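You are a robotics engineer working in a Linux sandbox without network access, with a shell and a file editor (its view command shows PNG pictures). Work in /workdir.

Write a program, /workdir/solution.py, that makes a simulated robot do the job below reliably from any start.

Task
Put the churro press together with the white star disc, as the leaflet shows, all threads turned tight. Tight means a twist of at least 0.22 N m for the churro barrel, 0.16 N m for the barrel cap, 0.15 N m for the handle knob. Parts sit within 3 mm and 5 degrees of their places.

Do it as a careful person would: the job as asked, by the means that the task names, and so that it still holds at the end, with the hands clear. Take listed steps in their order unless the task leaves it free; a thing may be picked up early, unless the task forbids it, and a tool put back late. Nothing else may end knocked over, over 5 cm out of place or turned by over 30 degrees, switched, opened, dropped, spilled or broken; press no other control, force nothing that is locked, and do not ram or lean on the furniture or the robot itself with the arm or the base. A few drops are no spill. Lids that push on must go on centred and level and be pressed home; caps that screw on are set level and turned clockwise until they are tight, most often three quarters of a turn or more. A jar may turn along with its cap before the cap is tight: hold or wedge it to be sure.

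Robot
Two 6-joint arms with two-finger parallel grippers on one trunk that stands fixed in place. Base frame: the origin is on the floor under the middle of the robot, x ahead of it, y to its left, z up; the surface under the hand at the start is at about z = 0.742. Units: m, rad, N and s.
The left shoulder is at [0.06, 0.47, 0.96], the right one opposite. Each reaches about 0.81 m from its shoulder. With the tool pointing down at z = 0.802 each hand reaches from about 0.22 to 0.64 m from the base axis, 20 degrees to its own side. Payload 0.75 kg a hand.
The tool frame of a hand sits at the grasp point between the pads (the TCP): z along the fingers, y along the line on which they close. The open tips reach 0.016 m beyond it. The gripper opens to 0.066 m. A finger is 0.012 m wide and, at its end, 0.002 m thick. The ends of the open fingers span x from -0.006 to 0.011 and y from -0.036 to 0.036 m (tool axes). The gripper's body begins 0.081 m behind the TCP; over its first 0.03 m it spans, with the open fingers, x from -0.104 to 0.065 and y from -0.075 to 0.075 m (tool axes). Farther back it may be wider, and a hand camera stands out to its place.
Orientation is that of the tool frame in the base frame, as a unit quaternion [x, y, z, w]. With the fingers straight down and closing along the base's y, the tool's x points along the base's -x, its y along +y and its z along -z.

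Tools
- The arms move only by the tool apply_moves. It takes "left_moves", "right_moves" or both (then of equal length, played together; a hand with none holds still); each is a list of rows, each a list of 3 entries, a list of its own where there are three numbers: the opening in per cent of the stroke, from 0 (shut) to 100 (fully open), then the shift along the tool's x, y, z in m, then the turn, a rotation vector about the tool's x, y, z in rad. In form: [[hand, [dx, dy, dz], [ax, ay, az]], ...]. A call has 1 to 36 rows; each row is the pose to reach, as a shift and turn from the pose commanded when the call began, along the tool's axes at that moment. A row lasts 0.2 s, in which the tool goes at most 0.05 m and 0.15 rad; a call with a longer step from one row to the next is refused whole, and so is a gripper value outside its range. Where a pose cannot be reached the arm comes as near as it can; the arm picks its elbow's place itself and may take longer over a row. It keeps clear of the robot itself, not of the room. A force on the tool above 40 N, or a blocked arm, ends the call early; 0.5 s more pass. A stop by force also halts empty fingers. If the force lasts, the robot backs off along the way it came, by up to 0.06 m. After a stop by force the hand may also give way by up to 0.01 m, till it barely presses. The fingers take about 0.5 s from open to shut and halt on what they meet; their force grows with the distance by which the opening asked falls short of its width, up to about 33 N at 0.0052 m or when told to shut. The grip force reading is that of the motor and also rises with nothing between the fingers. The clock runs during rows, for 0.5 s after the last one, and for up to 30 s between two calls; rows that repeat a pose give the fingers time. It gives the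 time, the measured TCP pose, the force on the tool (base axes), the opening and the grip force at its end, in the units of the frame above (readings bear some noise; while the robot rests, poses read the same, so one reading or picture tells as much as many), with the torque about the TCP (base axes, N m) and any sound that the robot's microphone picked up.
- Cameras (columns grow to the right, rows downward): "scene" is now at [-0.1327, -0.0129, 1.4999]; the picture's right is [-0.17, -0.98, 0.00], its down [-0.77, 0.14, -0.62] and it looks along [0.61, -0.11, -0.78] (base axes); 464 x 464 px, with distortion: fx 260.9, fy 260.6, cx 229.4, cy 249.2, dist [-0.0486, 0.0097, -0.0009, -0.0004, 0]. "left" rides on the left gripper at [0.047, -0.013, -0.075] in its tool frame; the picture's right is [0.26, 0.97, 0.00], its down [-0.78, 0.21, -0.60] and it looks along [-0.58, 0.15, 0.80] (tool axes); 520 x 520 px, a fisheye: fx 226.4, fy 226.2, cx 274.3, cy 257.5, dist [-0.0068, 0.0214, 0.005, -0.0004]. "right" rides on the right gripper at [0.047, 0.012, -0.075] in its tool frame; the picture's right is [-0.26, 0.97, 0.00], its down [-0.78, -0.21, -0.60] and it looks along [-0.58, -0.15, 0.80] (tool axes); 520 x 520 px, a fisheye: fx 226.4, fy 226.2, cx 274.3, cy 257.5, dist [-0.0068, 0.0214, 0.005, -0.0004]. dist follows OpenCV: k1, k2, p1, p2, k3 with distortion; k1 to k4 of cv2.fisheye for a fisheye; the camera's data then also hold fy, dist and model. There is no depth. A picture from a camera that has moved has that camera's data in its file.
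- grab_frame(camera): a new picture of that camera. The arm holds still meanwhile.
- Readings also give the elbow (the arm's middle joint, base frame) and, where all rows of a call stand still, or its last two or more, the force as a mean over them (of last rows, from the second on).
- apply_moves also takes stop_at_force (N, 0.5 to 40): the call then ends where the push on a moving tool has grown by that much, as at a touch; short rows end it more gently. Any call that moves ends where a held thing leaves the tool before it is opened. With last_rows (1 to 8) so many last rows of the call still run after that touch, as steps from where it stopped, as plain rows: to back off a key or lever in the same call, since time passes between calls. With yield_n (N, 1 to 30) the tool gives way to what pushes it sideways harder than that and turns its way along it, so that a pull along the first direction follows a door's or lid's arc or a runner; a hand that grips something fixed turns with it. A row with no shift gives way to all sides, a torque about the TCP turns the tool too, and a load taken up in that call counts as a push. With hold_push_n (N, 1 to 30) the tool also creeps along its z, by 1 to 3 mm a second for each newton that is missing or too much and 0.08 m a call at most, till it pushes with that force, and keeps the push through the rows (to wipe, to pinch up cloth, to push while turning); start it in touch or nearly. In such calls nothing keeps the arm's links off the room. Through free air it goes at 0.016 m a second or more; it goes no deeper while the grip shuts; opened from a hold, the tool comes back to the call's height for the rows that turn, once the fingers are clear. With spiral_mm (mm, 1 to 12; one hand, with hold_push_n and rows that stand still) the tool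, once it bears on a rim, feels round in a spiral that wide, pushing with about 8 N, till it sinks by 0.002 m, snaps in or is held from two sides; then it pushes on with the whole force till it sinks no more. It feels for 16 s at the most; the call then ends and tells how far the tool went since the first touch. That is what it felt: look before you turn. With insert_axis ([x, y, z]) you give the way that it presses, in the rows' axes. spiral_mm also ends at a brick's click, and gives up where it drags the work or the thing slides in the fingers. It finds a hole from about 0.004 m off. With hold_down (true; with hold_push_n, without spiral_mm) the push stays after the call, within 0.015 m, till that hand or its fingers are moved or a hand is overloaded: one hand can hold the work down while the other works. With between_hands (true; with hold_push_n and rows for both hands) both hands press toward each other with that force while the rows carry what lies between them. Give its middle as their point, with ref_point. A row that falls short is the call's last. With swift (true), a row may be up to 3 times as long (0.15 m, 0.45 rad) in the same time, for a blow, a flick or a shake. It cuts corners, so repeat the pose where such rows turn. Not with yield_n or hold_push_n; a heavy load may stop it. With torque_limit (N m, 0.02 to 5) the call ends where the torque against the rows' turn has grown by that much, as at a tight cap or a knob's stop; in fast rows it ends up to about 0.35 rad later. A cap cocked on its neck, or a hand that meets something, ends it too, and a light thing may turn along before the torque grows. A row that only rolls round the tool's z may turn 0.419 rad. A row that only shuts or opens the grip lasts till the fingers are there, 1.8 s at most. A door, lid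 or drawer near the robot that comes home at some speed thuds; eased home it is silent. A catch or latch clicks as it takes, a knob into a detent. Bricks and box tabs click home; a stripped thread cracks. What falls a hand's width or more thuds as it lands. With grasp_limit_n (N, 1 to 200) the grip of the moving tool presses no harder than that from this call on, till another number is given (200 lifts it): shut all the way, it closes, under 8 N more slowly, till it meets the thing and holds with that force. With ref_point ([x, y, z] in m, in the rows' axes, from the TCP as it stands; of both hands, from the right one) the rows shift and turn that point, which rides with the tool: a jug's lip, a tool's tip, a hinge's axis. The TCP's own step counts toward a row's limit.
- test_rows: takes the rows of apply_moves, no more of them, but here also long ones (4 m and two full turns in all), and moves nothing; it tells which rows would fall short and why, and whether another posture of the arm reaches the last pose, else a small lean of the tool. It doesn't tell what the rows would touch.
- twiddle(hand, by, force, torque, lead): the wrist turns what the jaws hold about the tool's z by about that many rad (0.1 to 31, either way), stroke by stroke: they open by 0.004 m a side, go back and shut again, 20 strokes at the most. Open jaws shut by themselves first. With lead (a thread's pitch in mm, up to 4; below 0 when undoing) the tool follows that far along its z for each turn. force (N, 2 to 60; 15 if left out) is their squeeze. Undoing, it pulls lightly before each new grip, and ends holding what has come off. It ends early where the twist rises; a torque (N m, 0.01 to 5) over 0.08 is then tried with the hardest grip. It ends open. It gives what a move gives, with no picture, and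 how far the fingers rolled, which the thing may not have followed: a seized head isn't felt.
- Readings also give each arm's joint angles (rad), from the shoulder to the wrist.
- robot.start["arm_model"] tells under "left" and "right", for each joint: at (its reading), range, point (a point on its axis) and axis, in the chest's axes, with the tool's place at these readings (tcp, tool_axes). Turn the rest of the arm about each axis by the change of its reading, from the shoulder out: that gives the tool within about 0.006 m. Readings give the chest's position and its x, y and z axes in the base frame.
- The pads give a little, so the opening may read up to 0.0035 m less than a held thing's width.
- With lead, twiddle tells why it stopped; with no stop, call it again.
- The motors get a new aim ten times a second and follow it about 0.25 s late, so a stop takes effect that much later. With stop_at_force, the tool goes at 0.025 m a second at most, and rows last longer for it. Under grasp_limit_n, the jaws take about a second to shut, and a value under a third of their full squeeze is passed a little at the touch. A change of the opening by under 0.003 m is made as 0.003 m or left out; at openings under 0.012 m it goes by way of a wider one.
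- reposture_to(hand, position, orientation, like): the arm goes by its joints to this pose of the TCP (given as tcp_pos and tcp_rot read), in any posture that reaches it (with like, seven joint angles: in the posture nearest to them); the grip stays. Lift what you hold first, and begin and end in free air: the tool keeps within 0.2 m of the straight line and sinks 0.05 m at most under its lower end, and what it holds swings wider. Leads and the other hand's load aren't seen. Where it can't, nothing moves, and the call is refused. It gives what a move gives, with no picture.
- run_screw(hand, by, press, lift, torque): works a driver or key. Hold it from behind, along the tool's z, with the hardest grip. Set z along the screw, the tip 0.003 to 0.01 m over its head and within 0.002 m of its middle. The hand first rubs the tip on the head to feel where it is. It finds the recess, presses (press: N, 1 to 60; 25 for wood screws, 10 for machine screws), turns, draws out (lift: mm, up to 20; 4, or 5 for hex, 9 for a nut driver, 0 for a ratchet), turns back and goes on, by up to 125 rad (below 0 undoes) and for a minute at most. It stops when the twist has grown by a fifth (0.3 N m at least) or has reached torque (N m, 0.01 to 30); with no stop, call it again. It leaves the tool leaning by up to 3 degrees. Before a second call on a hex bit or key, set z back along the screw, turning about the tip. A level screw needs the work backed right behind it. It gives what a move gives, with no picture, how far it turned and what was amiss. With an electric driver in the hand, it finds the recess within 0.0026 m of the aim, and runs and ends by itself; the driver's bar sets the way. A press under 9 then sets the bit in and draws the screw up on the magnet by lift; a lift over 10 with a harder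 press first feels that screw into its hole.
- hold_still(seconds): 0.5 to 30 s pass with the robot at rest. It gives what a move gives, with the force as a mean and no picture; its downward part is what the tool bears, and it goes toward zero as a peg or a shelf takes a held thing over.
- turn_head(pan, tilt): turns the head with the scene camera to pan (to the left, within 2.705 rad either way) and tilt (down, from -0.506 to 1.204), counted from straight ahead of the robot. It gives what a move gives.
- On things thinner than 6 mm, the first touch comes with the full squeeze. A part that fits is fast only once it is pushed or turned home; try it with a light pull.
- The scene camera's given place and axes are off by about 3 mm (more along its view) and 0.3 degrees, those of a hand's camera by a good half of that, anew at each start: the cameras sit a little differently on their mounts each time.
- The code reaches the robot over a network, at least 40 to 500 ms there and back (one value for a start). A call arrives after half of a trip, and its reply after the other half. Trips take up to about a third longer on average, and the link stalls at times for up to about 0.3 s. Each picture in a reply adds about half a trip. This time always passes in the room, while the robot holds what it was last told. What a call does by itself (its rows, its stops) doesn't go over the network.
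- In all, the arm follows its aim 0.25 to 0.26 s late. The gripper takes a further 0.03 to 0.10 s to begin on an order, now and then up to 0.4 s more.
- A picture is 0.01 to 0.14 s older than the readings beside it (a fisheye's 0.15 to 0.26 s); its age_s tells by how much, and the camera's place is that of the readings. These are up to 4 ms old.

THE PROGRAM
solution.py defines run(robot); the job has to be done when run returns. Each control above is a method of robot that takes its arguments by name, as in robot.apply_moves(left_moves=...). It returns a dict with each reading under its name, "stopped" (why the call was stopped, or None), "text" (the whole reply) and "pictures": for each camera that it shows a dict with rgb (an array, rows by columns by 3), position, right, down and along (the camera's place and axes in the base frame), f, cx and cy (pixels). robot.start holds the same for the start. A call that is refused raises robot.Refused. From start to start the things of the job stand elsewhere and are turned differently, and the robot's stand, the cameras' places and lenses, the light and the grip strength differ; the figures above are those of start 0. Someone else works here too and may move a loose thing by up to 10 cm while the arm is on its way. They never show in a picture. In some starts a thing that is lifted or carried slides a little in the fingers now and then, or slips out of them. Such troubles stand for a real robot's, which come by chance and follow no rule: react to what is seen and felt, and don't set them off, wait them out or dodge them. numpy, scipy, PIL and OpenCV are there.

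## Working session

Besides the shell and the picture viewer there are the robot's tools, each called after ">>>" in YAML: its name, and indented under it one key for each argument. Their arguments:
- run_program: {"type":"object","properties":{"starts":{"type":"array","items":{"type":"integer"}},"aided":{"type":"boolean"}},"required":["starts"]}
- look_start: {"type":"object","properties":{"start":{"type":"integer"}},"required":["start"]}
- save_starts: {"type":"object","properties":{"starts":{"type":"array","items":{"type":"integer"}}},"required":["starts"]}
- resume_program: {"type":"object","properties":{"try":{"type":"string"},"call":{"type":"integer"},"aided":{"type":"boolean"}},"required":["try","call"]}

Start 0 reads:
t: 0.0
left_tcp_pos: [0.3413, 0.0858, 1.0085]
left_tcp_rot: [0.002, 1.0, 0.006, -0.005]
left_wrist_force: [0.2, -0.6, 0.0]
left_torque: [0.01, 0.0, 0.03]
left_opening: 0.0661
left_grip_force: 0.1
left_joint angles: [0.937, 0.431, 0.0, 1.138, 0.002, 1.588, 0.934]
left_elbow: [0.166, 0.3249, 1.208]
right_tcp_pos: [0.2956, -0.1925, 1.0949]
right_tcp_rot: [-0.002, 1.0, -0.005, -0.006]
right_wrist_force: [0.3, 0.8, -0.7]
right_torque: [0.02, 0.0, -0.01]
right_opening: 0.0661
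right_grip_force: 0.1
right_joint angles: [0.866, 0.033, 0.0, 1.415, 0.002, 1.709, 0.862]
right_elbow: [0.1048, -0.417, 1.258]
chest position: [0.0001, 0.0001, 0.9601]
chest axes: [[1.0, -0.0003, 0.0], [0.0003, 1.0, 0.0], [0.0, 0.0, 1.0]]
head pan, tilt: [-0.173, 0.902]
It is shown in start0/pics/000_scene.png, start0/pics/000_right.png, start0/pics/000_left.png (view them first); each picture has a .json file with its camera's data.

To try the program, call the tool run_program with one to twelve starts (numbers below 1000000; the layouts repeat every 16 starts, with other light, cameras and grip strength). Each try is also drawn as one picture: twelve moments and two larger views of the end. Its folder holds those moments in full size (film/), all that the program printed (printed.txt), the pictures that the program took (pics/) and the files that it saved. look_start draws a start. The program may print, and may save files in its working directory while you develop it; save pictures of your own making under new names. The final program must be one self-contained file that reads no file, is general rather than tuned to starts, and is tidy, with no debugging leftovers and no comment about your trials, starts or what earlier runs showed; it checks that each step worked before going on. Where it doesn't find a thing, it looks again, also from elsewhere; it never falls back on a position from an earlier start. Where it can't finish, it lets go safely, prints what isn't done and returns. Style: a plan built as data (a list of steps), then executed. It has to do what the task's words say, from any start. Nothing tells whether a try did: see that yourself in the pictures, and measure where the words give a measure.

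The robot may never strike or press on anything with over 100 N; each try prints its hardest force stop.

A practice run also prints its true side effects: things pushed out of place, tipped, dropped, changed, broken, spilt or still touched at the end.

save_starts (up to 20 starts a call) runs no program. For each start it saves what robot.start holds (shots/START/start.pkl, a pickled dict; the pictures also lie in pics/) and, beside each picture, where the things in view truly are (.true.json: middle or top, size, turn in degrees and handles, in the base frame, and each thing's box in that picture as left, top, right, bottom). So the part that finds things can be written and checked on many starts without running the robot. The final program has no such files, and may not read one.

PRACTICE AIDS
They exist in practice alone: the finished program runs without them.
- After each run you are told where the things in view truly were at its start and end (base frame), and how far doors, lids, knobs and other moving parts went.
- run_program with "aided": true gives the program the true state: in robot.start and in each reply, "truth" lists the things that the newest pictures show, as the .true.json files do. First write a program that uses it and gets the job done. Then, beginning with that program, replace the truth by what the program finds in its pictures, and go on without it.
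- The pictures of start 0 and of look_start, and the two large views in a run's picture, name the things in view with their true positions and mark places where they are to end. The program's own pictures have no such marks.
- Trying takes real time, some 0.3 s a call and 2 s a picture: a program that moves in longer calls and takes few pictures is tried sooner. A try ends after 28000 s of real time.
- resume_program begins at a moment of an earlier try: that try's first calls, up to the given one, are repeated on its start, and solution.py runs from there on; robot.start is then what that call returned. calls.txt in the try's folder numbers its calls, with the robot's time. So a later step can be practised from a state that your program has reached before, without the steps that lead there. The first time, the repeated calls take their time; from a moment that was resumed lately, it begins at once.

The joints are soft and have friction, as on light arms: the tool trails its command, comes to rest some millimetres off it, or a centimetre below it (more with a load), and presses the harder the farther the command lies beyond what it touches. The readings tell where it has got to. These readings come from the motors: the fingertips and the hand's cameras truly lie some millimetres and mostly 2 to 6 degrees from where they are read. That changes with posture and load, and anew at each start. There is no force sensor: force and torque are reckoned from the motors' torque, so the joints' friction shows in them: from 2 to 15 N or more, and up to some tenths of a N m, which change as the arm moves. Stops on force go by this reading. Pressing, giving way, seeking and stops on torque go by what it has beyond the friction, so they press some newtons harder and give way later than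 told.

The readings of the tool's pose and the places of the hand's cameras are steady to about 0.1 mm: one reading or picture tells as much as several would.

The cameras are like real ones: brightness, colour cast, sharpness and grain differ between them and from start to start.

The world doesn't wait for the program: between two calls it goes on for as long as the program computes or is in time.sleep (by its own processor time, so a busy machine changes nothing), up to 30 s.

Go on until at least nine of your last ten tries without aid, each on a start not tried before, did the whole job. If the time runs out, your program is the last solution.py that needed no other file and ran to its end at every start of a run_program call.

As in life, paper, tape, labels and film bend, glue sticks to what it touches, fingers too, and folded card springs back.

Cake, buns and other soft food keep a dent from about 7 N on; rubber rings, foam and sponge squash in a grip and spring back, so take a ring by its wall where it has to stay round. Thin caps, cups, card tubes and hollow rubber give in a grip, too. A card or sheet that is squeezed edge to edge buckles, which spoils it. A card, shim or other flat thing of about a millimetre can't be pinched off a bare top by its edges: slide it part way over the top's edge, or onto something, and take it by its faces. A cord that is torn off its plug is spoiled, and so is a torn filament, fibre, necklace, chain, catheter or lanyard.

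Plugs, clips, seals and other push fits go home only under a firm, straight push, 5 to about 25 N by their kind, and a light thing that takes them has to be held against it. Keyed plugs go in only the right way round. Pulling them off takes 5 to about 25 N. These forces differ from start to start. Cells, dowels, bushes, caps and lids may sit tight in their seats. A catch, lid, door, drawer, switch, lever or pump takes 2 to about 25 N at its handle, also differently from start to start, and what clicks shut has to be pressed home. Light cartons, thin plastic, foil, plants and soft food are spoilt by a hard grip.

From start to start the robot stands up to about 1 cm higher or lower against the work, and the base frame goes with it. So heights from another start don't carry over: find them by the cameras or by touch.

```bash
cd /workdir; ls -laR . | head -50; cat start0/pics/*.json
```

```text
.:
total 16
drwxr-xr-x  4 agent agent 4096 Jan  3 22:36 .
drwxr-xr-x 22 root  root  4096 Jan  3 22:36 ..
drwxr-xr-x  2 agent agent 4096 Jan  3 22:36 pics
drwxr-xr-x  3 agent agent 4096 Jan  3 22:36 start0

./pics:
total 8
drwxr-xr-x 2 agent agent 4096 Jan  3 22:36 .
drwxr-xr-x 4 agent agent 4096 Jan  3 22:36 ..

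./start0:
total 12
drwxr-xr-x 3 agent agent 4096 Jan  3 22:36 .
drwxr-xr-x 4 agent agent 4096 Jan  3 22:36 ..
drwxr-xr-x 2 agent agent 4096 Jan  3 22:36 pics

./start0/pics:
total 1084
drwxr-xr-x 2 agent agent   4096 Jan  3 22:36 .
drwxr-xr-x 3 agent agent   4096 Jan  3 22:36 ..
-rw-r--r-- 1 agent agent    272 Jan  1  1970 000_left.json
-rw-r--r-- 1 agent agent 401913 Jan  1  1970 000_left.png
-rw-r--r-- 1 agent agent    272 Jan  1  1970 000_right.json
-rw-r--r-- 1 agent agent 405401 Jan  1  1970 000_right.png
-rw-r--r-- 1 agent agent    280 Jan  1  1970 000_scene.json
-rw-r--r-- 1 agent agent 276385 Jan  1  1970 000_scene.png
{"position": [0.2951, 0.0712, 1.0847], "right": [-0.2523, 0.9675, 0.0145], "down": [0.7827, 0.1953, 0.591], "along": [0.569, 0.1604, -0.8066], "f": 226.4, "cx": 274.3, "cy": 257.5, "fy": 226.2, "dist": [-0.0068, 0.0214, 0.005, -0.0004], "model": "fisheye", "age_s": 0.192}{"position": [0.25, -0.1798, 1.1699], "right": [0.2527, 0.9674, -0.0138], "down": [0.7829, -0.1961, 0.5903], "along": [0.5684, -0.16, -0.807], "f": 226.4, "cx": 274.3, "cy": 257.5, "fy": 226.2, "dist": [-0.0068, 0.0214, 0.005, -0.0004], "model": "fisheye", "age_s": 0.215}{"position": [-0.1327, -0.0129, 1.4999], "right": [-0.173, -0.9849, 0.0], "down": [-0.7726, 0.1357, -0.6203], "along": [0.6109, -0.1073, -0.7844], "f": 260.9, "cx": 229.4, "cy": 249.2, "fy": 260.6, "dist": [-0.0486, 0.0097, -0.0009, -0.0004, 0], "model": "radial", "age_s": 0.112}
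```

View /workdir/start0/pics/000_scene.png

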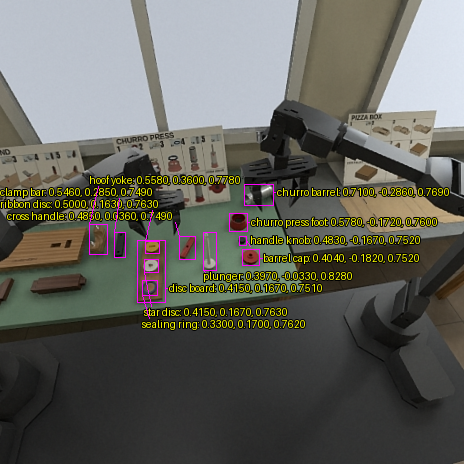

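View /workdir/start0/pics/000_right.png

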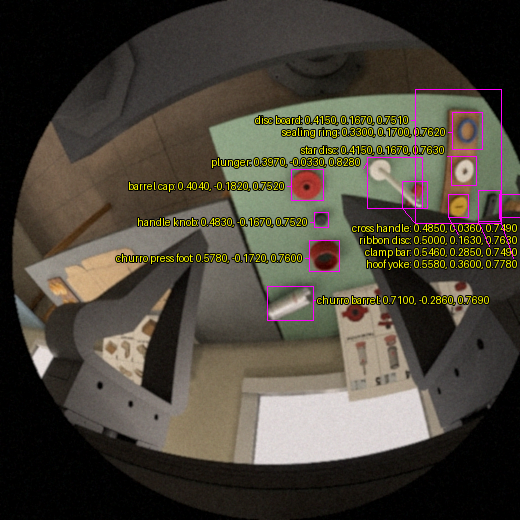

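View /workdir/start0/pics/000_left.png

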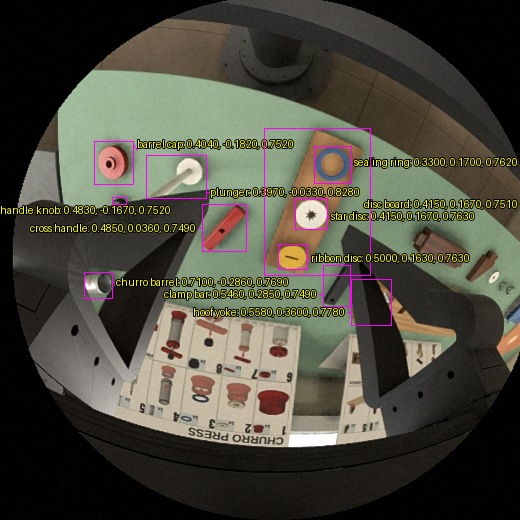

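>>> save_starts:
  starts: [0,1,2,3,4,5,6,7,8,9,10,11,12,13,14,15]

```text
shots/0: start.pkl, pics/000_scene.true.json, pics/000_right.true.json, pics/000_left.true.json
shots/1: start.pkl, pics/000_scene.true.json, pics/000_right.true.json, pics/000_left.true.json
shots/2: start.pkl, pics/000_scene.true.json, pics/000_right.true.json, pics/000_left.true.json
shots/3: start.pkl, pics/000_scene.true.json, pics/000_right.true.json, pics/000_left.true.json
shots/4: start.pkl, pics/000_scene.true.json, pics/000_right.true.json, pics/000_left.true.json
shots/5: start.pkl, pics/000_scene.true.json, pics/000_right.true.json, pics/000_left.true.json
shots/6: start.pkl, pics/000_scene.true.json, pics/000_right.true.json, pics/000_left.true.json
shots/7: start.pkl, pics/000_scene.true.json, pics/000_right.true.json, pics/000_left.true.json
shots/8: start.pkl, pics/000_scene.true.json, pics/000_right.true.json, pics/000_left.true.json
shots/9: start.pkl, pics/000_scene.true.json, pics/000_right.true.json, pics/000_left.true.json
shots/10: start.pkl, pics/000_scene.true.json, pics/000_right.true.json, pics/000_left.true.json
shots/11: start.pkl, pics/000_scene.true.json, pics/000_right.true.json, pics/000_left.true.json
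shots/12: start.pkl, pics/000_scene.true.json, pics/000_right.true.json, pics/000_left.true.json
shots/13: start.pkl, pics/000_scene.true.json, pics/000_right.true.json, pics/000_left.true.json
shots/14: start.pkl, pics/000_scene.true.json, pics/000_right.true.json, pics/000_left.true.json
shots/15: start.pkl, pics/000_scene.true.json, pics/000_right.true.json, pics/000_left.true.json
```

>>> look_start:
  start: 1

```text
t: 0.0
left_tcp_pos: [0.3755, 0.2705, 0.9825]
left_tcp_rot: [0.002, 1.0, 0.005, -0.007]
left_wrist_force: [-0.6, 1.5, 0.9]
left_torque: [-0.01, 0.02, -0.01]
left_opening: 0.0659
left_grip_force: 0.1
left_joint angles: [0.565, 0.086, 0.0, 1.726, -0.002, 1.347, 0.562]
left_elbow: [0.132, 0.4239, 1.2538]
right_tcp_pos: [0.335, -0.108, 1.0093]
right_tcp_rot: [-0.002, 1.0, -0.006, -0.005]
right_wrist_force: [-0.4, -0.1, 0.2]
right_torque: [0.01, 0.0, 0.02]
right_opening: 0.0659
right_grip_force: 0.0
right_joint angles: [0.922, 0.347, 0.0, 1.265, 0.0, 1.545, 0.916]
right_elbow: [0.1559, -0.3439, 1.2219]
chest position: [0.0, -0.0, 0.9601]
chest axes: [[1.0, -0.0003, 0.0], [0.0003, 1.0, 0.0], [0.0, 0.0, 1.0]]
head pan, tilt: [0.215, 1.002]
pictures: runs/002_start1/pics/000_scene.png, runs/002_start1/pics/000_right.png, runs/002_start1/pics/000_left.png
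```

```bash
cd /workdir; cat shots/0/pics/000_scene.true.json; echo; python3 -c "
import pickle,numpy as np
d=pickle.load(open('shots/0/start.pkl','rb'))
for k,v in d.items():
    if k=='pictures':
        for c,p in v.items(): print(c,{a:(b if a!='rgb' else b.shape) for a,b in p.items()})
    else: print(k,v)
"; nproc; free -g; python3 -V; pip list 2>/dev/null
```

```text
{"time_s": 0.0, "things": [{"name": "churro press foot", "centre": [0.578, -0.172, 0.76], "size": [0.071, 0.071, 0.036], "yaw": 139.0, "tilt": 0, "foot_top_z": [0.742, 0.778], "box": [229, 213, 247, 231]}, {"name": "star disc", "centre": [0.415, 0.167, 0.763], "size": [0.05, 0.05, 0.006], "yaw": 88.0, "tilt": 0, "foot_top_z": [0.76, 0.766], "box": [144, 259, 158, 272]}, {"name": "sealing ring", "centre": [0.33, 0.17, 0.762], "size": [0.05, 0.05, 0.004], "yaw": 88.0, "tilt": 0, "foot_top_z": [0.76, 0.764], "box": [142, 280, 157, 295]}, {"name": "plunger", "centre": [0.397, -0.033, 0.828], "size": [0.043, 0.043, 0.173], "yaw": 10.0, "tilt": 0, "foot_top_z": [0.742, 0.915], "box": [203, 232, 216, 270]}, {"name": "cross handle", "centre": [0.485, 0.036, 0.749], "size": [0.1, 0.022, 0.014], "yaw": 152.0, "tilt": 0, "foot_top_z": [0.742, 0.757], "box": [179, 236, 195, 259]}, {"name": "churro barrel", "centre": [0.71, -0.286, 0.769], "size": [0.056, 0.056, 0.12], "yaw": 114.0, "tilt": 92, "foot_top_z": [0.739, 0.799], "box": [244, 184, 273, 205]}, {"name": "barrel cap", "centre": [0.404, -0.182, 0.752], "size": [0.058, 0.058, 0.02], "yaw": 12.0, "tilt": 0, "foot_top_z": [0.742, 0.762], "box": [242, 249, 259, 265]}, {"name": "handle knob", "centre": [0.483, -0.167, 0.752], "size": [0.028, 0.028, 0.019], "yaw": -68.0, "tilt": 0, "foot_top_z": [0.742, 0.761], "box": [239, 236, 246, 245]}, {"name": "disc board",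 "centre": [0.415, 0.167, 0.751], "size": [0.08, 0.25, 0.018], "yaw": -92.0, "tilt": 0, "foot_top_z": [0.742, 0.76], "box": [137, 240, 165, 302]}, {"name": "ribbon disc", "centre": [0.5, 0.163, 0.763], "size": [0.05, 0.05, 0.006], "yaw": 88.0, "tilt": 0, "foot_top_z": [0.76, 0.766], "box": [145, 241, 159, 253]}, {"name": "clamp bar", "centre": [0.546, 0.285, 0.749], "size": [0.026, 0.112, 0.014], "yaw": -92.0, "tilt": 0, "foot_top_z": [0.742, 0.756], "box": [114, 232, 125, 257]}, {"name": "hoof yoke", "centre": [0.558, 0.36, 0.778], "size": [0.032, 0.112, 0.072], "yaw": -92.0, "tilt": 0, "foot_top_z": [0.742, 0.814], "box": [89, 224, 107, 254]}]}
stopped None
text t: 0.0
left_tcp_pos: [0.3413, 0.0858, 1.0085]
left_tcp_rot: [0.002, 1.0, 0.006, -0.005]
left_wrist_force: [0.2, -0.6, 0.0]
left_torque: [0.01, 0.0, 0.03]
left_opening: 0.0661
left_grip_force: 0.1
left_joint angles: [0.937, 0.431, 0.0, 1.138, 0.002, 1.588, 0.934]
left_elbow: [0.166, 0.3249, 1.208]
right_tcp_pos: [0.2956, -0.1925, 1.0949]
right_tcp_rot: [-0.002, 1.0, -0.005, -0.006]
right_wrist_force: [0.3, 0.8, -0.7]
right_torque: [0.02, 0.0, -0.01]
right_opening: 0.0661
right_grip_force: 0.1
right_joint angles: [0.866, 0.033, 0.0, 1.415, 0.002, 1.709, 0.862]
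right_elbow: [0.1048, -0.417, 1.258]
chest position: [0.0001, 0.0001, 0.9601]
chest axes: [[1.0, -0.0003, 0.0], [0.0003, 1.0, 0.0], [0.0, 0.0, 1.0]]
head pan, tilt: [-0.173, 0.902]
t 0.0
left_tcp_pos [0.3413, 0.0858, 1.0085]
left_tcp_rot [0.002, 1.0, 0.006, -0.005]
left_wrist_force [0.2, -0.6, 0.0]
left_torque [0.01, 0.0, 0.03]
left_opening 0.0661
left_grip_force 0.1
left_joint angles [0.937, 0.431, 0.0, 1.138, 0.002, 1.588, 0.934]
left_elbow [0.166, 0.3249, 1.208]
right_tcp_pos [0.2956, -0.1925, 1.0949]
right_tcp_rot [-0.002, 1.0, -0.005, -0.006]
right_wrist_force [0.3, 0.8, -0.7]
right_torque [0.02, 0.0, -0.01]
right_opening 0.0661
right_grip_force 0.1
right_joint angles [0.866, 0.033, 0.0, 1.415, 0.002, 1.709, 0.862]
right_elbow [0.1048, -0.417, 1.258]
chest position [0.0001, 0.0001, 0.9601]
chest axes [[1.0, -0.0003, 0.0], [0.0003, 1.0, 0.0], [0.0, 0.0, 1.0]]
head pan, tilt [-0.173, 0.902]
scene {'position': array([-0.1327, -0.0129,  1.4999]), 'right': array([-0.173 , -0.9849,  0.    ]), 'down': array([-0.7726,  0.1357, -0.6203]), 'along': array([ 0.6109, -0.1073, -0.7844]), 'f': 260.9, 'cx': 229.4, 'cy': 249.2, 'fy': 260.6, 'dist': array([-0.0486,  0.0097, -0.0009, -0.0004,  0.    ]), 'model': 'radial', 'age_s': 0.112, 'rgb': (464, 464, 3)}
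right {'position': array([ 0.25  , -0.1798,  1.1699]), 'right': array([ 0.2527,  0.9674, -0.0138]), 'down': array([ 0.7829, -0.1961,  0.5903]), 'along': array([ 0.5684, -0.16  , -0.807 ]), 'f': 226.4, 'cx': 274.3, 'cy': 257.5, 'fy': 226.2, 'dist': array([-0.0068,  0.0214,  0.005 , -0.0004]), 'model': 'fisheye', 'age_s': 0.215, 'rgb': (520, 520, 3)}
left {'position': array([0.2951, 0.0712, 1.0847]), 'right': array([-0.2523,  0.9675,  0.0145]), 'down': array([0.7827, 0.1953, 0.591 ]), 'along': array([ 0.569 ,  0.1604, -0.8066]), 'f': 226.4, 'cx': 274.3, 'cy': 257.5, 'fy': 226.2, 'dist': array([-0.0068,  0.0214,  0.005 , -0.0004]), 'model': 'fisheye', 'age_s': 0.192, 'rgb': (520, 520, 3)}
arm_model {'left': {'at': [0.93811, 0.4311, 0.0, 1.13848, 0.00175, 1.58895, 0.93393], 'range': [[-3.05433, 3.05433], [-1.81514, 1.22173], [0.0, 0.0], [0.03491, 3.10669], [-3.05433, 3.05433], [-1.8326, 2.19911], [-3.05433, 3.05433]], 'point': [[0.06, 0.47, -0.0481], [0.06, 0.47, 0.0], [0.06, 0.47, 0.0], [0.1661, 0.3253, 0.2477], [0.2844, 0.164, 0.2479], [0.3435, 0.0833, 0.248], [0.3424, 0.0847, 0.1433]], 'axis': [[0.0, 0.0, -1.0], [0.8064, 0.5914, 0.0], [0.0, 0.0, 0.0], [0.8064, 0.5914, 0.0], [-0.5914, 0.8064, -0.0011], [0.8064, 0.5914, -0.0017], [0.0114, -0.0127, 0.9999]], 'slides': [False, False, False, False, False, False, False], 'tcp': [0.3413, 0.0859, 0.0483], 'tool_axes': [[-0.9999, 0.0034, 0.0107], [0.0035, 0.9999, 0.0127], [-0.0106, 0.0127, -0.9999]]}, 'right': {'at': [0.86551, 0.03351, 0.0, 1.41511, 0.00262, 1.7092, 0.86149], 'range': [[-3.05433, 3.05433], [-1.81514, 1.22173], [0.0, 0.0], [0.03491, 3.10669], [-3.05433, 3.05433], [-1.8326, 2.19911], [-3.05433, 3.05433]], 'point': [[0.06, -0.47, -0.048], [0.06, -0.47, 0.0], [0.06, -0.47, 0.0], [0.1051, -0.417, 0.2978], [0.2338, -0.2659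, 0.3222], [0.2981, -0.1903, 0.3344], [0.2968, -0.1914, 0.2296]], 'axis': [[0.0, 0.0, 1.0], [-0.7614, 0.6482, 0.0], [0.0, 0.0, 0.0], [-0.7614, 0.6482, 0.0], [0.6434, 0.7558, 0.1218], [-0.7616, 0.648, 0.0025], [-0.0125, -0.0107, -0.9999]], 'slides': [False, False, False, False, False, False, False], 'tcp': [0.2957, -0.1924, 0.1347], 'tool_axes': [[-0.9999, -0.0035, 0.0117], [-0.0036, 0.9999, -0.0107], [-0.0117, -0.0107, -0.9999]]}}
2
               total        used        free      shared  buff/cache   available
Mem:               3           0           3           0           0           3
Swap:              0           0           0
Python 3.13.15
```

View /workdir/runs/002_start1/pics/000_scene.png

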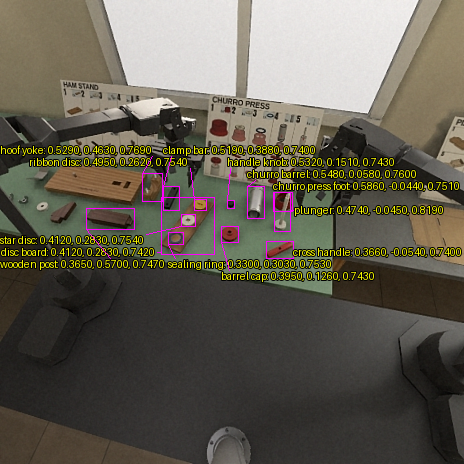

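```bash
cd /workdir; mkdir -p dev; cat > dev/list.py <<'E'
import json,pickle,numpy as np
from PIL import Image
names=["churro press foot","star disc","sealing ring","ribbon disc","plunger","cross handle","churro barrel","barrel cap","handle knob","disc board"]
for s in range(16):
    T={}
    for c in ['scene','left','right']:
        for t in json.load(open(f'shots/{s}/pics/000_{c}.true.json'))['things']: T[t['name']]=t
    d=pickle.load(open(f'shots/{s}/start.pkl','rb'))
    print('start',s,d['left_tcp_pos'],d['right_tcp_pos'],d['head pan, tilt'])
    for n in names:
        if n in T: t=T[n]; print('   ',n,t['centre'],t['size'],t['yaw'],t['tilt'],t['foot_top_z'])
        else: print('   ',n,'MISSING')
    print('    others',[(n,T[n]['centre'][:2]) for n in T if n not in names])
E
python3 dev/list.py; python3 -c "
import cv2,scipy,numpy;print(cv2.__version__,scipy.__version__,numpy.__version__)
import pkgutil;print([m.name for m in pkgutil.iter_modules() if 'site' in str(m.module_finder)])"; which gcc g++ cc
```

```text
start 0 [0.3413, 0.0858, 1.0085] [0.2956, -0.1925, 1.0949] [-0.173, 0.902]
    churro press foot [0.578, -0.172, 0.76] [0.071, 0.071, 0.036] 139.0 0 [0.742, 0.778]
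    star disc [0.415, 0.167, 0.763] [0.05, 0.05, 0.006] 88.0 0 [0.76, 0.766]
    sealing ring [0.33, 0.17, 0.762] [0.05, 0.05, 0.004] 88.0 0 [0.76, 0.764]
    ribbon disc [0.5, 0.163, 0.763] [0.05, 0.05, 0.006] 88.0 0 [0.76, 0.766]
    plunger [0.397, -0.033, 0.828] [0.043, 0.043, 0.173] 10.0 0 [0.742, 0.915]
    cross handle [0.485, 0.036, 0.749] [0.1, 0.022, 0.014] 152.0 0 [0.742, 0.757]
    churro barrel [0.71, -0.286, 0.769] [0.056, 0.056, 0.12] 114.0 92 [0.739, 0.799]
    barrel cap [0.404, -0.182, 0.752] [0.058, 0.058, 0.02] 12.0 0 [0.742, 0.762]
    handle knob [0.483, -0.167, 0.752] [0.028, 0.028, 0.019] -68.0 0 [0.742, 0.761]
    disc board [0.415, 0.167, 0.751] [0.08, 0.25, 0.018] -92.0 0 [0.742, 0.76]
    others [('clamp bar', [0.546, 0.285]), ('hoof yoke', [0.558, 0.36])]
start 1 [0.3755, 0.2705, 0.9825] [0.335, -0.108, 1.0093] [0.215, 1.002]
    churro press foot [0.586, -0.044, 0.751] [0.071, 0.071, 0.036] -85.0 0 [0.733, 0.769]
    star disc [0.412, 0.283, 0.754] [0.05, 0.05, 0.006] 76.0 0 [0.751, 0.757]
    sealing ring [0.33, 0.303, 0.753] [0.05, 0.05, 0.004] 76.0 0 [0.751, 0.755]
    ribbon disc [0.495, 0.262, 0.754] [0.05, 0.05, 0.006] 76.0 0 [0.751, 0.757]
    plunger [0.474, -0.045, 0.819] [0.043, 0.043, 0.173] 49.0 0 [0.733, 0.906]
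    cross handle [0.366, -0.054, 0.74] [0.1, 0.022, 0.014] -50.0 0 [0.733, 0.748]
    churro barrel [0.548, 0.058, 0.76] [0.056, 0.056, 0.12] -178.0 92 [0.73, 0.79]
    barrel cap [0.395, 0.126, 0.743] [0.058, 0.058, 0.02] -55.0 0 [0.733, 0.753]
    handle knob [0.532, 0.151, 0.743] [0.028, 0.028, 0.019] -9.0 0 [0.733, 0.752]
    disc board [0.412, 0.283, 0.742] [0.08, 0.25, 0.018] -104.0 0 [0.733, 0.751]
    others [('clamp bar', [0.519, 0.388]), ('hoof yoke', [0.529, 0.463]), ('wooden post', [0.365, 0.57])]
start 2 [0.3462, 0.2327, 1.0542] [0.3493, -0.0406, 0.9609] [0.19, 0.855]
    churro press foot [0.464, 0.131, 0.757] [0.071, 0.071, 0.036] 174.0 0 [0.739, 0.775]
    star disc [0.393, 0.275, 0.76] [0.05, 0.05, 0.006] 92.0 0 [0.757, 0.763]
    sealing ring [0.308, 0.271, 0.759] [0.05, 0.05, 0.004] 92.0 0 [0.757, 0.761]
    ribbon disc [0.478, 0.279, 0.76] [0.05, 0.05, 0.006] 92.0 0 [0.757, 0.763]
    plunger [0.356, 0.097, 0.825] [0.043, 0.043, 0.173] -86.0 0 [0.739, 0.911]
    cross handle [0.555, -0.039, 0.746] [0.1, 0.022, 0.014] -176.0 0 [0.739, 0.753]
    churro barrel [0.335, -0.097, 0.765] [0.056, 0.056, 0.12] 70.0 92 [0.736, 0.795]
    barrel cap [0.597, 0.122, 0.749] [0.058, 0.058, 0.02] -77.0 0 [0.739, 0.759]
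    handle knob [0.445, 0.388, 0.748] [0.028, 0.028, 0.019] 168.0 0 [0.739, 0.758]
    disc board [0.393, 0.275, 0.748] [0.08, 0.25, 0.018] -88.0 0 [0.739, 0.757]
    others [('clamp bar', [0.48, 0.455]), ('hoof yoke', [0.481, 0.53])]
start 3 [0.338, 0.1005, 1.0338] [0.2621, -0.1221, 1.0727] [-0.028, 0.902]
    churro press foot [0.568, -0.169, 0.759] [0.071, 0.071, 0.036] 168.0 0 [0.741, 0.777]
    star disc [0.509, 0.162, 0.762] [0.05, 0.05, 0.006] 85.0 0 [0.759, 0.765]
    sealing ring [0.424, 0.169, 0.761] [0.05, 0.05, 0.004] 85.0 0 [0.759, 0.763]
    ribbon disc [0.593, 0.155, 0.762] [0.05, 0.05, 0.006] 85.0 0 [0.759, 0.765]
    plunger [0.504, -0.264, 0.827] [0.043, 0.043, 0.173] -18.0 0 [0.741, 0.913]
    cross handle [0.586, 0.035, 0.748] [0.1, 0.022, 0.014] 61.0 0 [0.741, 0.755]
    churro barrel [0.367, -0.172, 0.767] [0.056, 0.056, 0.12] 170.0 92 [0.738, 0.797]
    barrel cap [0.388, -0.007, 0.751] [0.058, 0.058, 0.02] -96.0 0 [0.741, 0.761]
    handle knob [0.451, -0.086, 0.75] [0.028, 0.028, 0.019] 177.0 0 [0.741, 0.76]
    disc board [0.509, 0.162, 0.75] [0.08, 0.25, 0.018] -95.0 0 [0.741, 0.759]
    others [('clamp bar', [0.515, 0.262]), ('hoof yoke', [0.523, 0.337]), ('wooden post', [0.356, 0.44])]
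start 4 [0.3317, 0.1191, 0.9844] [0.3521, -0.2236, 1.0376] [-0.024, 1.063]
    churro press foot [0.352, -0.039, 0.75] [0.071, 0.071, 0.036] 9.0 0 [0.732, 0.768]
    star disc [0.344, 0.13, 0.753] [0.05, 0.05, 0.006] 90.0 0 [0.75, 0.756]
    sealing ring [0.259, 0.129, 0.752] [0.05, 0.05, 0.004] 90.0 0 [0.75, 0.754]
    ribbon disc [0.429, 0.13, 0.753] [0.05, 0.05, 0.006] 90.0 0 [0.75, 0.756]
    plunger [0.555, -0.222, 0.818] [0.043, 0.043, 0.173] -59.0 0 [0.732, 0.904]
    cross handle [0.315, -0.32, 0.739] [0.1, 0.022, 0.014] 31.0 0 [0.732, 0.746]
    churro barrel [0.35, -0.198, 0.759] [0.056, 0.056, 0.12] -159.0 92 [0.729, 0.788]
    barrel cap [0.525, -0.026, 0.742] [0.058, 0.058, 0.02] 178.0 0 [0.732, 0.752]
    handle knob [0.505, 0.059, 0.741] [0.028, 0.028, 0.019] -11.0 0 [0.732, 0.751]
    disc board [0.344, 0.13, 0.741] [0.08, 0.25, 0.018] -90.0 0 [0.732, 0.75]
    others [('clamp bar', [0.438, 0.277]), ('hoof yoke', [0.443, 0.352]), ('wooden post', [0.271, 0.448]), ('leaflet', [0.724, 0.048])]
start 5 [0.3393, 0.0956, 0.9911] [0.3657, -0.2001, 1.0407] [-0.012, 0.735]
    churro press foot [0.576, -0.242, 0.751] [0.071, 0.071, 0.036] 58.0 0 [0.733, 0.769]
    star disc [0.671, 0.154, 0.754] [0.05, 0.05, 0.006] 59.0 0 [0.751, 0.757]
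    sealing ring [0.598, 0.198, 0.753] [0.05, 0.05, 0.004] 59.0 0 [0.751, 0.755]
    ribbon disc MISSING
    plunger [0.648, -0.139, 0.82] [0.043, 0.043, 0.173] 63.0 0 [0.733, 0.906]
    cross handle [0.453, -0.097, 0.741] [0.1, 0.022, 0.014] 111.0 0 [0.733, 0.748]
    churro barrel [0.546, 0.056, 0.76] [0.056, 0.056, 0.12] -86.0 92 [0.73, 0.79]
    barrel cap [0.36, -0.051, 0.743] [0.058, 0.058, 0.02] 39.0 0 [0.733, 0.753]
    handle knob [0.432, 0.017, 0.743] [0.028, 0.028, 0.019] -117.0 0 [0.733, 0.752]
    disc board [0.671, 0.154, 0.742] [0.08, 0.25, 0.018] -121.0 0 [0.733, 0.751]
    others []
start 6 [0.3695, 0.1932, 1.0257] [0.3419, -0.0839, 1.0145] [0.054, 0.983]
    churro press foot [0.58, 0.179, 0.757] [0.071, 0.071, 0.036] -148.0 0 [0.739, 0.775]
    star disc [0.509, 0.339, 0.76] [0.05, 0.05, 0.006] 98.0 0 [0.757, 0.763]
    sealing ring [0.425, 0.327, 0.759] [0.05, 0.05, 0.004] 98.0 0 [0.757, 0.761]
    ribbon disc [0.593, 0.35, 0.76] [0.05, 0.05, 0.006] 98.0 0 [0.757, 0.763]
    plunger [0.307, 0.027, 0.826] [0.043, 0.043, 0.173] 86.0 0 [0.739, 0.912]
    cross handle [0.456, -0.17, 0.747] [0.1, 0.022, 0.014] 143.0 0 [0.739, 0.754]
    churro barrel [0.432, 0.048, 0.766] [0.056, 0.056, 0.12] 18.0 92 [0.736, 0.796]
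    barrel cap [0.488, -0.068, 0.749] [0.058, 0.058, 0.02] 73.0 0 [0.739, 0.759]
    handle knob [0.603, -0.02, 0.749] [0.028, 0.028, 0.019] 13.0 0 [0.739, 0.758]
    disc board [0.509, 0.339, 0.748] [0.08, 0.25, 0.018] -82.0 0 [0.739, 0.757]
    others [('clamp bar', [0.509, 0.431]), ('hoof yoke', [0.512, 0.507])]
start 7 [0.4398, 0.3369, 1.0281] [0.3371, -0.1016, 0.9707] [0.236, 0.902]
    churro press foot [0.551, 0.116, 0.766] [0.071, 0.071, 0.036] -4.0 0 [0.748, 0.784]
    star disc [0.452, 0.271, 0.769] [0.05, 0.05, 0.006] 102.0 0 [0.766, 0.772]
    sealing ring [0.368, 0.254, 0.768] [0.05, 0.05, 0.004] 102.0 0 [0.766, 0.77]
    ribbon disc [0.535, 0.288, 0.769] [0.05, 0.05, 0.006] 102.0 0 [0.766, 0.772]
    plunger [0.385, -0.16, 0.834] [0.043, 0.043, 0.173] 24.0 0 [0.748, 0.92]
    cross handle [0.362, -0.044, 0.755] [0.1, 0.022, 0.014] 148.0 0 [0.748, 0.762]
    churro barrel [0.505, -0.096, 0.775] [0.056, 0.056, 0.12] 36.0 92 [0.745, 0.804]
    barrel cap [0.444, 0.055, 0.758] [0.058, 0.058, 0.02] -98.0 0 [0.748, 0.768]
    handle knob [0.566, 0.004, 0.757] [0.028, 0.028, 0.019] 37.0 0 [0.748, 0.767]
    disc board [0.452, 0.271, 0.757] [0.08, 0.25, 0.018] -78.0 0 [0.748, 0.766]
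    others [('clamp bar', [0.51, 0.387]), ('hoof yoke', [0.522, 0.461]), ('wooden post', [0.361, 0.573]), ('leaflet', [0.752, 0.129])]
start 8 [0.3418, 0.0879, 1.0088] [0.3606, -0.2105, 1.0323] [-0.161, 0.836]
    churro press foot [0.35, -0.151, 0.751] [0.071, 0.071, 0.036] 35.0 0 [0.733, 0.769]
    star disc [0.409, 0.214, 0.754] [0.05, 0.05, 0.006] 100.0 0 [0.751, 0.757]
    sealing ring [0.325, 0.199, 0.753] [0.05, 0.05, 0.004] 100.0 0 [0.751, 0.755]
    ribbon disc [0.492, 0.23, 0.754] [0.05, 0.05, 0.006] 100.0 0 [0.751, 0.757]
    plunger [0.412, 0.092, 0.82] [0.043, 0.043, 0.173] 81.0 0 [0.733, 0.906]
    cross handle [0.517, -0.086, 0.741] [0.1, 0.022, 0.014] 161.0 0 [0.733, 0.748]
    churro barrel [0.504, 0.07, 0.76] [0.056, 0.056, 0.12] -19.0 92 [0.73, 0.79]
    barrel cap [0.299, 0.08, 0.743] [0.058, 0.058, 0.02] 175.0 0 [0.733, 0.753]
    handle knob [0.245, -0.155, 0.743] [0.028, 0.028, 0.019] 70.0 0 [0.733, 0.752]
    disc board [0.409, 0.214, 0.742] [0.08, 0.25, 0.018] -80.0 0 [0.733, 0.751]
    others [('clamp bar', [0.483, 0.329]), ('leaflet', [0.731, 0.068]), ('hoof yoke', [0.493, 0.404])]
start 9 [0.3444, 0.0727, 1.0251] [0.3975, -0.2948, 1.0362] [0.155, 0.979]
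    churro press foot [0.505, -0.173, 0.75] [0.071, 0.071, 0.036] 138.0 0 [0.732, 0.768]
    star disc [0.512, 0.157, 0.753] [0.05, 0.05, 0.006] 84.0 0 [0.75, 0.756]
    sealing ring [0.427, 0.166, 0.752] [0.05, 0.05, 0.004] 84.0 0 [0.75, 0.754]
    ribbon disc [0.596, 0.149, 0.753] [0.05, 0.05, 0.006] 84.0 0 [0.75, 0.756]
    plunger [0.631, -0.064, 0.819] [0.043, 0.043, 0.173] -82.0 0 [0.732, 0.905]
    cross handle [0.377, -0.019, 0.74] [0.1, 0.022, 0.014] -93.0 0 [0.732, 0.747]
    churro barrel [0.613, 0.029, 0.759] [0.056, 0.056, 0.12] 8.0 92 [0.729, 0.789]
    barrel cap [0.642, -0.147, 0.742] [0.058, 0.058, 0.02] -47.0 0 [0.732, 0.752]
    handle knob [0.424, 0.07, 0.742] [0.028, 0.028, 0.019] -3.0 0 [0.732, 0.751]
    disc board [0.512, 0.157, 0.741] [0.08, 0.25, 0.018] -96.0 0 [0.732, 0.75]
    others []
start 10 [0.3416, 0.0858, 1.0123] [0.3884, -0.237, 1.0488] [-0.215, 0.963]
    churro press foot [0.56, -0.146, 0.752] [0.071, 0.071, 0.036] 153.0 0 [0.734, 0.77]
    star disc [0.434, 0.237, 0.755] [0.05, 0.05, 0.006] 99.0 0 [0.752, 0.758]
    sealing ring [0.35, 0.223, 0.754] [0.05, 0.05, 0.004] 99.0 0 [0.752, 0.756]
    ribbon disc [0.518, 0.251, 0.755] [0.05, 0.05, 0.006] 99.0 0 [0.752, 0.758]
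    plunger [0.464, -0.04, 0.82] [0.043, 0.043, 0.173] 71.0 0 [0.734, 0.906]
    cross handle [0.55, 0.094, 0.741] [0.1, 0.022, 0.014] 174.0 0 [0.734, 0.748]
    churro barrel [0.716, -0.144, 0.761] [0.056, 0.056, 0.12] 104.0 92 [0.731, 0.79]
    barrel cap [0.316, -0.171, 0.744] [0.058, 0.058, 0.02] -176.0 0 [0.734, 0.754]
    handle knob [0.442, -0.164, 0.743] [0.028, 0.028, 0.019] 123.0 0 [0.734, 0.753]
    disc board [0.434, 0.237, 0.743] [0.08, 0.25, 0.018] -81.0 0 [0.734, 0.752]
    others [('clamp bar', [0.54, 0.362])]
start 11 [0.3463, 0.0603, 0.9593] [0.2995, -0.188, 1.0855] [-0.215, 0.972]
    churro press foot [0.443, -0.013, 0.755] [0.071, 0.071, 0.036] -117.0 0 [0.737, 0.773]
    star disc [0.462, 0.118, 0.758] [0.05, 0.05, 0.006] 88.0 0 [0.755, 0.761]
    sealing ring [0.377, 0.121, 0.757] [0.05, 0.05, 0.004] 88.0 0 [0.755, 0.759]
    ribbon disc [0.547, 0.116, 0.758] [0.05, 0.05, 0.006] 88.0 0 [0.755, 0.761]
    plunger [0.291, -0.167, 0.824] [0.043, 0.043, 0.173] -5.0 0 [0.737, 0.91]
    cross handle [0.412, -0.118, 0.745] [0.1, 0.022, 0.014] -162.0 0 [0.737, 0.752]
    churro barrel [0.532, -0.231, 0.764] [0.056, 0.056, 0.12] -37.0 92 [0.734, 0.794]
    barrel cap [0.397, -0.302, 0.747] [0.058, 0.058, 0.02] 64.0 0 [0.737, 0.757]
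    handle knob [0.565, -0.006, 0.747] [0.028, 0.028, 0.019] 108.0 0 [0.737, 0.756]
    disc board [0.462, 0.118, 0.746] [0.08, 0.25, 0.018] -92.0 0 [0.737, 0.755]
    others [('clamp bar', [0.473, 0.285]), ('hoof yoke', [0.479, 0.36]), ('leaflet', [0.734, 0.09]), ('wooden post', [0.308, 0.458])]
start 12 [0.3439, 0.074, 0.9647] [0.3426, -0.2395, 1.0708] [-0.112, 0.955]
    churro press foot [0.561, -0.087, 0.76] [0.071, 0.071, 0.036] -169.0 0 [0.742, 0.778]
    star disc [0.451, 0.121, 0.763] [0.05, 0.05, 0.006] 88.0 0 [0.76, 0.766]
    sealing ring [0.366, 0.125, 0.762] [0.05, 0.05, 0.004] 88.0 0 [0.76, 0.764]
    ribbon disc [0.536, 0.118, 0.763] [0.05, 0.05, 0.006] 88.0 0 [0.76, 0.766]
    plunger [0.481, -0.318, 0.829] [0.043, 0.043, 0.173] -7.0 0 [0.742, 0.915]
    cross handle [0.299, -0.149, 0.75] [0.1, 0.022, 0.014] 112.0 0 [0.742, 0.757]
    churro barrel [0.586, -0.212, 0.769] [0.056, 0.056, 0.12] 88.0 92 [0.739, 0.799]
    barrel cap [0.43, -0.132, 0.752] [0.058, 0.058, 0.02] -154.0 0 [0.742, 0.762]
    handle knob [0.404, -0.057, 0.752] [0.028, 0.028, 0.019] -132.0 0 [0.742, 0.761]
    disc board [0.451, 0.121, 0.751] [0.08, 0.25, 0.018] -92.0 0 [0.742, 0.76]
    others [('clamp bar', [0.503, 0.248]), ('hoof yoke', [0.509, 0.323]), ('wooden post', [0.338, 0.42])]
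start 13 [0.3364, 0.106, 1.0268] [0.3273, -0.1316, 1.0323] [0.159, 0.86]
    churro press foot [0.467, -0.002, 0.757] [0.071, 0.071, 0.036] -7.0 0 [0.739, 0.775]
    star disc [0.537, 0.139, 0.76] [0.05, 0.05, 0.006] 106.0 0 [0.757, 0.763]
    sealing ring [0.455, 0.115, 0.759] [0.05, 0.05, 0.004] 106.0 0 [0.757, 0.761]
    ribbon disc [0.619, 0.163, 0.76] [0.05, 0.05, 0.006] 106.0 0 [0.757, 0.763]
    plunger [0.603, -0.18, 0.826] [0.043, 0.043, 0.173] -19.0 0 [0.739, 0.912]
    cross handle [0.378, -0.005, 0.747] [0.1, 0.022, 0.014] 87.0 0 [0.739, 0.754]
    churro barrel [0.624, 0.007, 0.766] [0.056, 0.056, 0.12] -21.0 92 [0.736, 0.796]
    barrel cap [0.422, -0.149, 0.749] [0.058, 0.058, 0.02] -67.0 0 [0.739, 0.759]
    handle knob [0.403, 0.245, 0.749] [0.028, 0.028, 0.019] -29.0 0 [0.739, 0.758]
    disc board [0.537, 0.139, 0.748] [0.08, 0.25, 0.018] -74.0 0 [0.739, 0.757]
    others [('clamp bar', [0.536, 0.36])]
start 14 [0.3364, 0.1033, 0.9917] [0.3277, -0.13, 1.045] [-0.058, 1.038]
    churro press foot [0.455, -0.005, 0.767] [0.071, 0.071, 0.036] 98.0 0 [0.749, 0.785]
    star disc [0.49, 0.183, 0.77] [0.05, 0.05, 0.006] 95.0 0 [0.767, 0.773]
    sealing ring [0.406, 0.175, 0.769] [0.05, 0.05, 0.004] 95.0 0 [0.767, 0.771]
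    ribbon disc [0.575, 0.191, 0.77] [0.05, 0.05, 0.006] 95.0 0 [0.767, 0.773]
    plunger [0.504, -0.264, 0.835] [0.043, 0.043, 0.173] -20.0 0 [0.749, 0.921]
    cross handle [0.326, -0.024, 0.756] [0.1, 0.022, 0.014] 7.0 0 [0.749, 0.763]
    churro barrel [0.431, -0.14, 0.775] [0.056, 0.056, 0.12] -83.0 92 [0.746, 0.805]
    barrel cap [0.624, -0.206, 0.759] [0.058, 0.058, 0.02] -160.0 0 [0.749, 0.769]
    handle knob [0.469, 0.09, 0.758] [0.028, 0.028, 0.019] 139.0 0 [0.749, 0.768]
    disc board [0.49, 0.183, 0.758] [0.08, 0.25, 0.018] -85.0 0 [0.749, 0.767]
    others [('clamp bar', [0.519, 0.319]), ('hoof yoke', [0.527, 0.395]), ('leaflet', [0.763, 0.094])]
start 15 [0.3964, 0.3428, 1.009] [0.3497, -0.0365, 0.9615] [-0.099, 0.953]
    churro press foot [0.515, 0.191, 0.758] [0.071, 0.071, 0.036] -177.0 0 [0.74, 0.776]
    star disc [0.485, 0.309, 0.761] [0.05, 0.05, 0.006] 110.0 0 [0.758, 0.764]
    sealing ring [0.405, 0.28, 0.76] [0.05, 0.05, 0.004] 110.0 0 [0.758, 0.762]
    ribbon disc [0.565, 0.337, 0.761] [0.05, 0.05, 0.006] 110.0 0 [0.758, 0.764]
    plunger [0.485, -0.152, 0.826] [0.043, 0.043, 0.173] 79.0 0 [0.74, 0.912]
    cross handle [0.532, -0.038, 0.747] [0.1, 0.022, 0.014] -99.0 0 [0.74, 0.754]
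    churro barrel [0.361, 0.049, 0.766] [0.056, 0.056, 0.12] 74.0 92 [0.737, 0.796]
    barrel cap [0.404, -0.073, 0.75] [0.058, 0.058, 0.02] 147.0 0 [0.74, 0.76]
    handle knob [0.51, 0.094, 0.749] [0.028, 0.028, 0.019] 4.0 0 [0.74, 0.759]
    disc board [0.485, 0.309, 0.749] [0.08, 0.25, 0.018] -70.0 0 [0.74, 0.758]
    others [('clamp bar', [0.473, 0.442]), ('hoof yoke', [0.474, 0.518]), ('wooden post', [0.297, 0.604])]
4.12.0 1.16.1 2.3.5
['OpenGL', 'PIL', 'absl', 'etils', 'fsspec', 'glfw', 'importlib_resources', 'mujoco', 'numpy', 'scipy', 'typing_extensions', 'zipp']which: no gcc in (/usr/local/sbin:/usr/local/bin:/usr/sbin:/usr/bin:/sbin:/bin)
which: no g++ in (/usr/local/sbin:/usr/local/bin:/usr/sbin:/usr/bin:/sbin:/bin)
which: no cc in (/usr/local/sbin:/usr/local/bin:/usr/sbin:/usr/bin:/sbin:/bin)
```

```bash
cd /workdir; python3 -c "
import pickle,numpy as np
from PIL import Image
ims=[pickle.load(open(f'shots/{s}/start.pkl','rb'))['pictures']['scene']['rgb'] for s in range(16)]
Image.fromarray(np.vstack([np.hstack(ims[i*4:i*4+4]) for i in range(4)])).save('dev/sheet.png')
"
```

```text
(no output)
```

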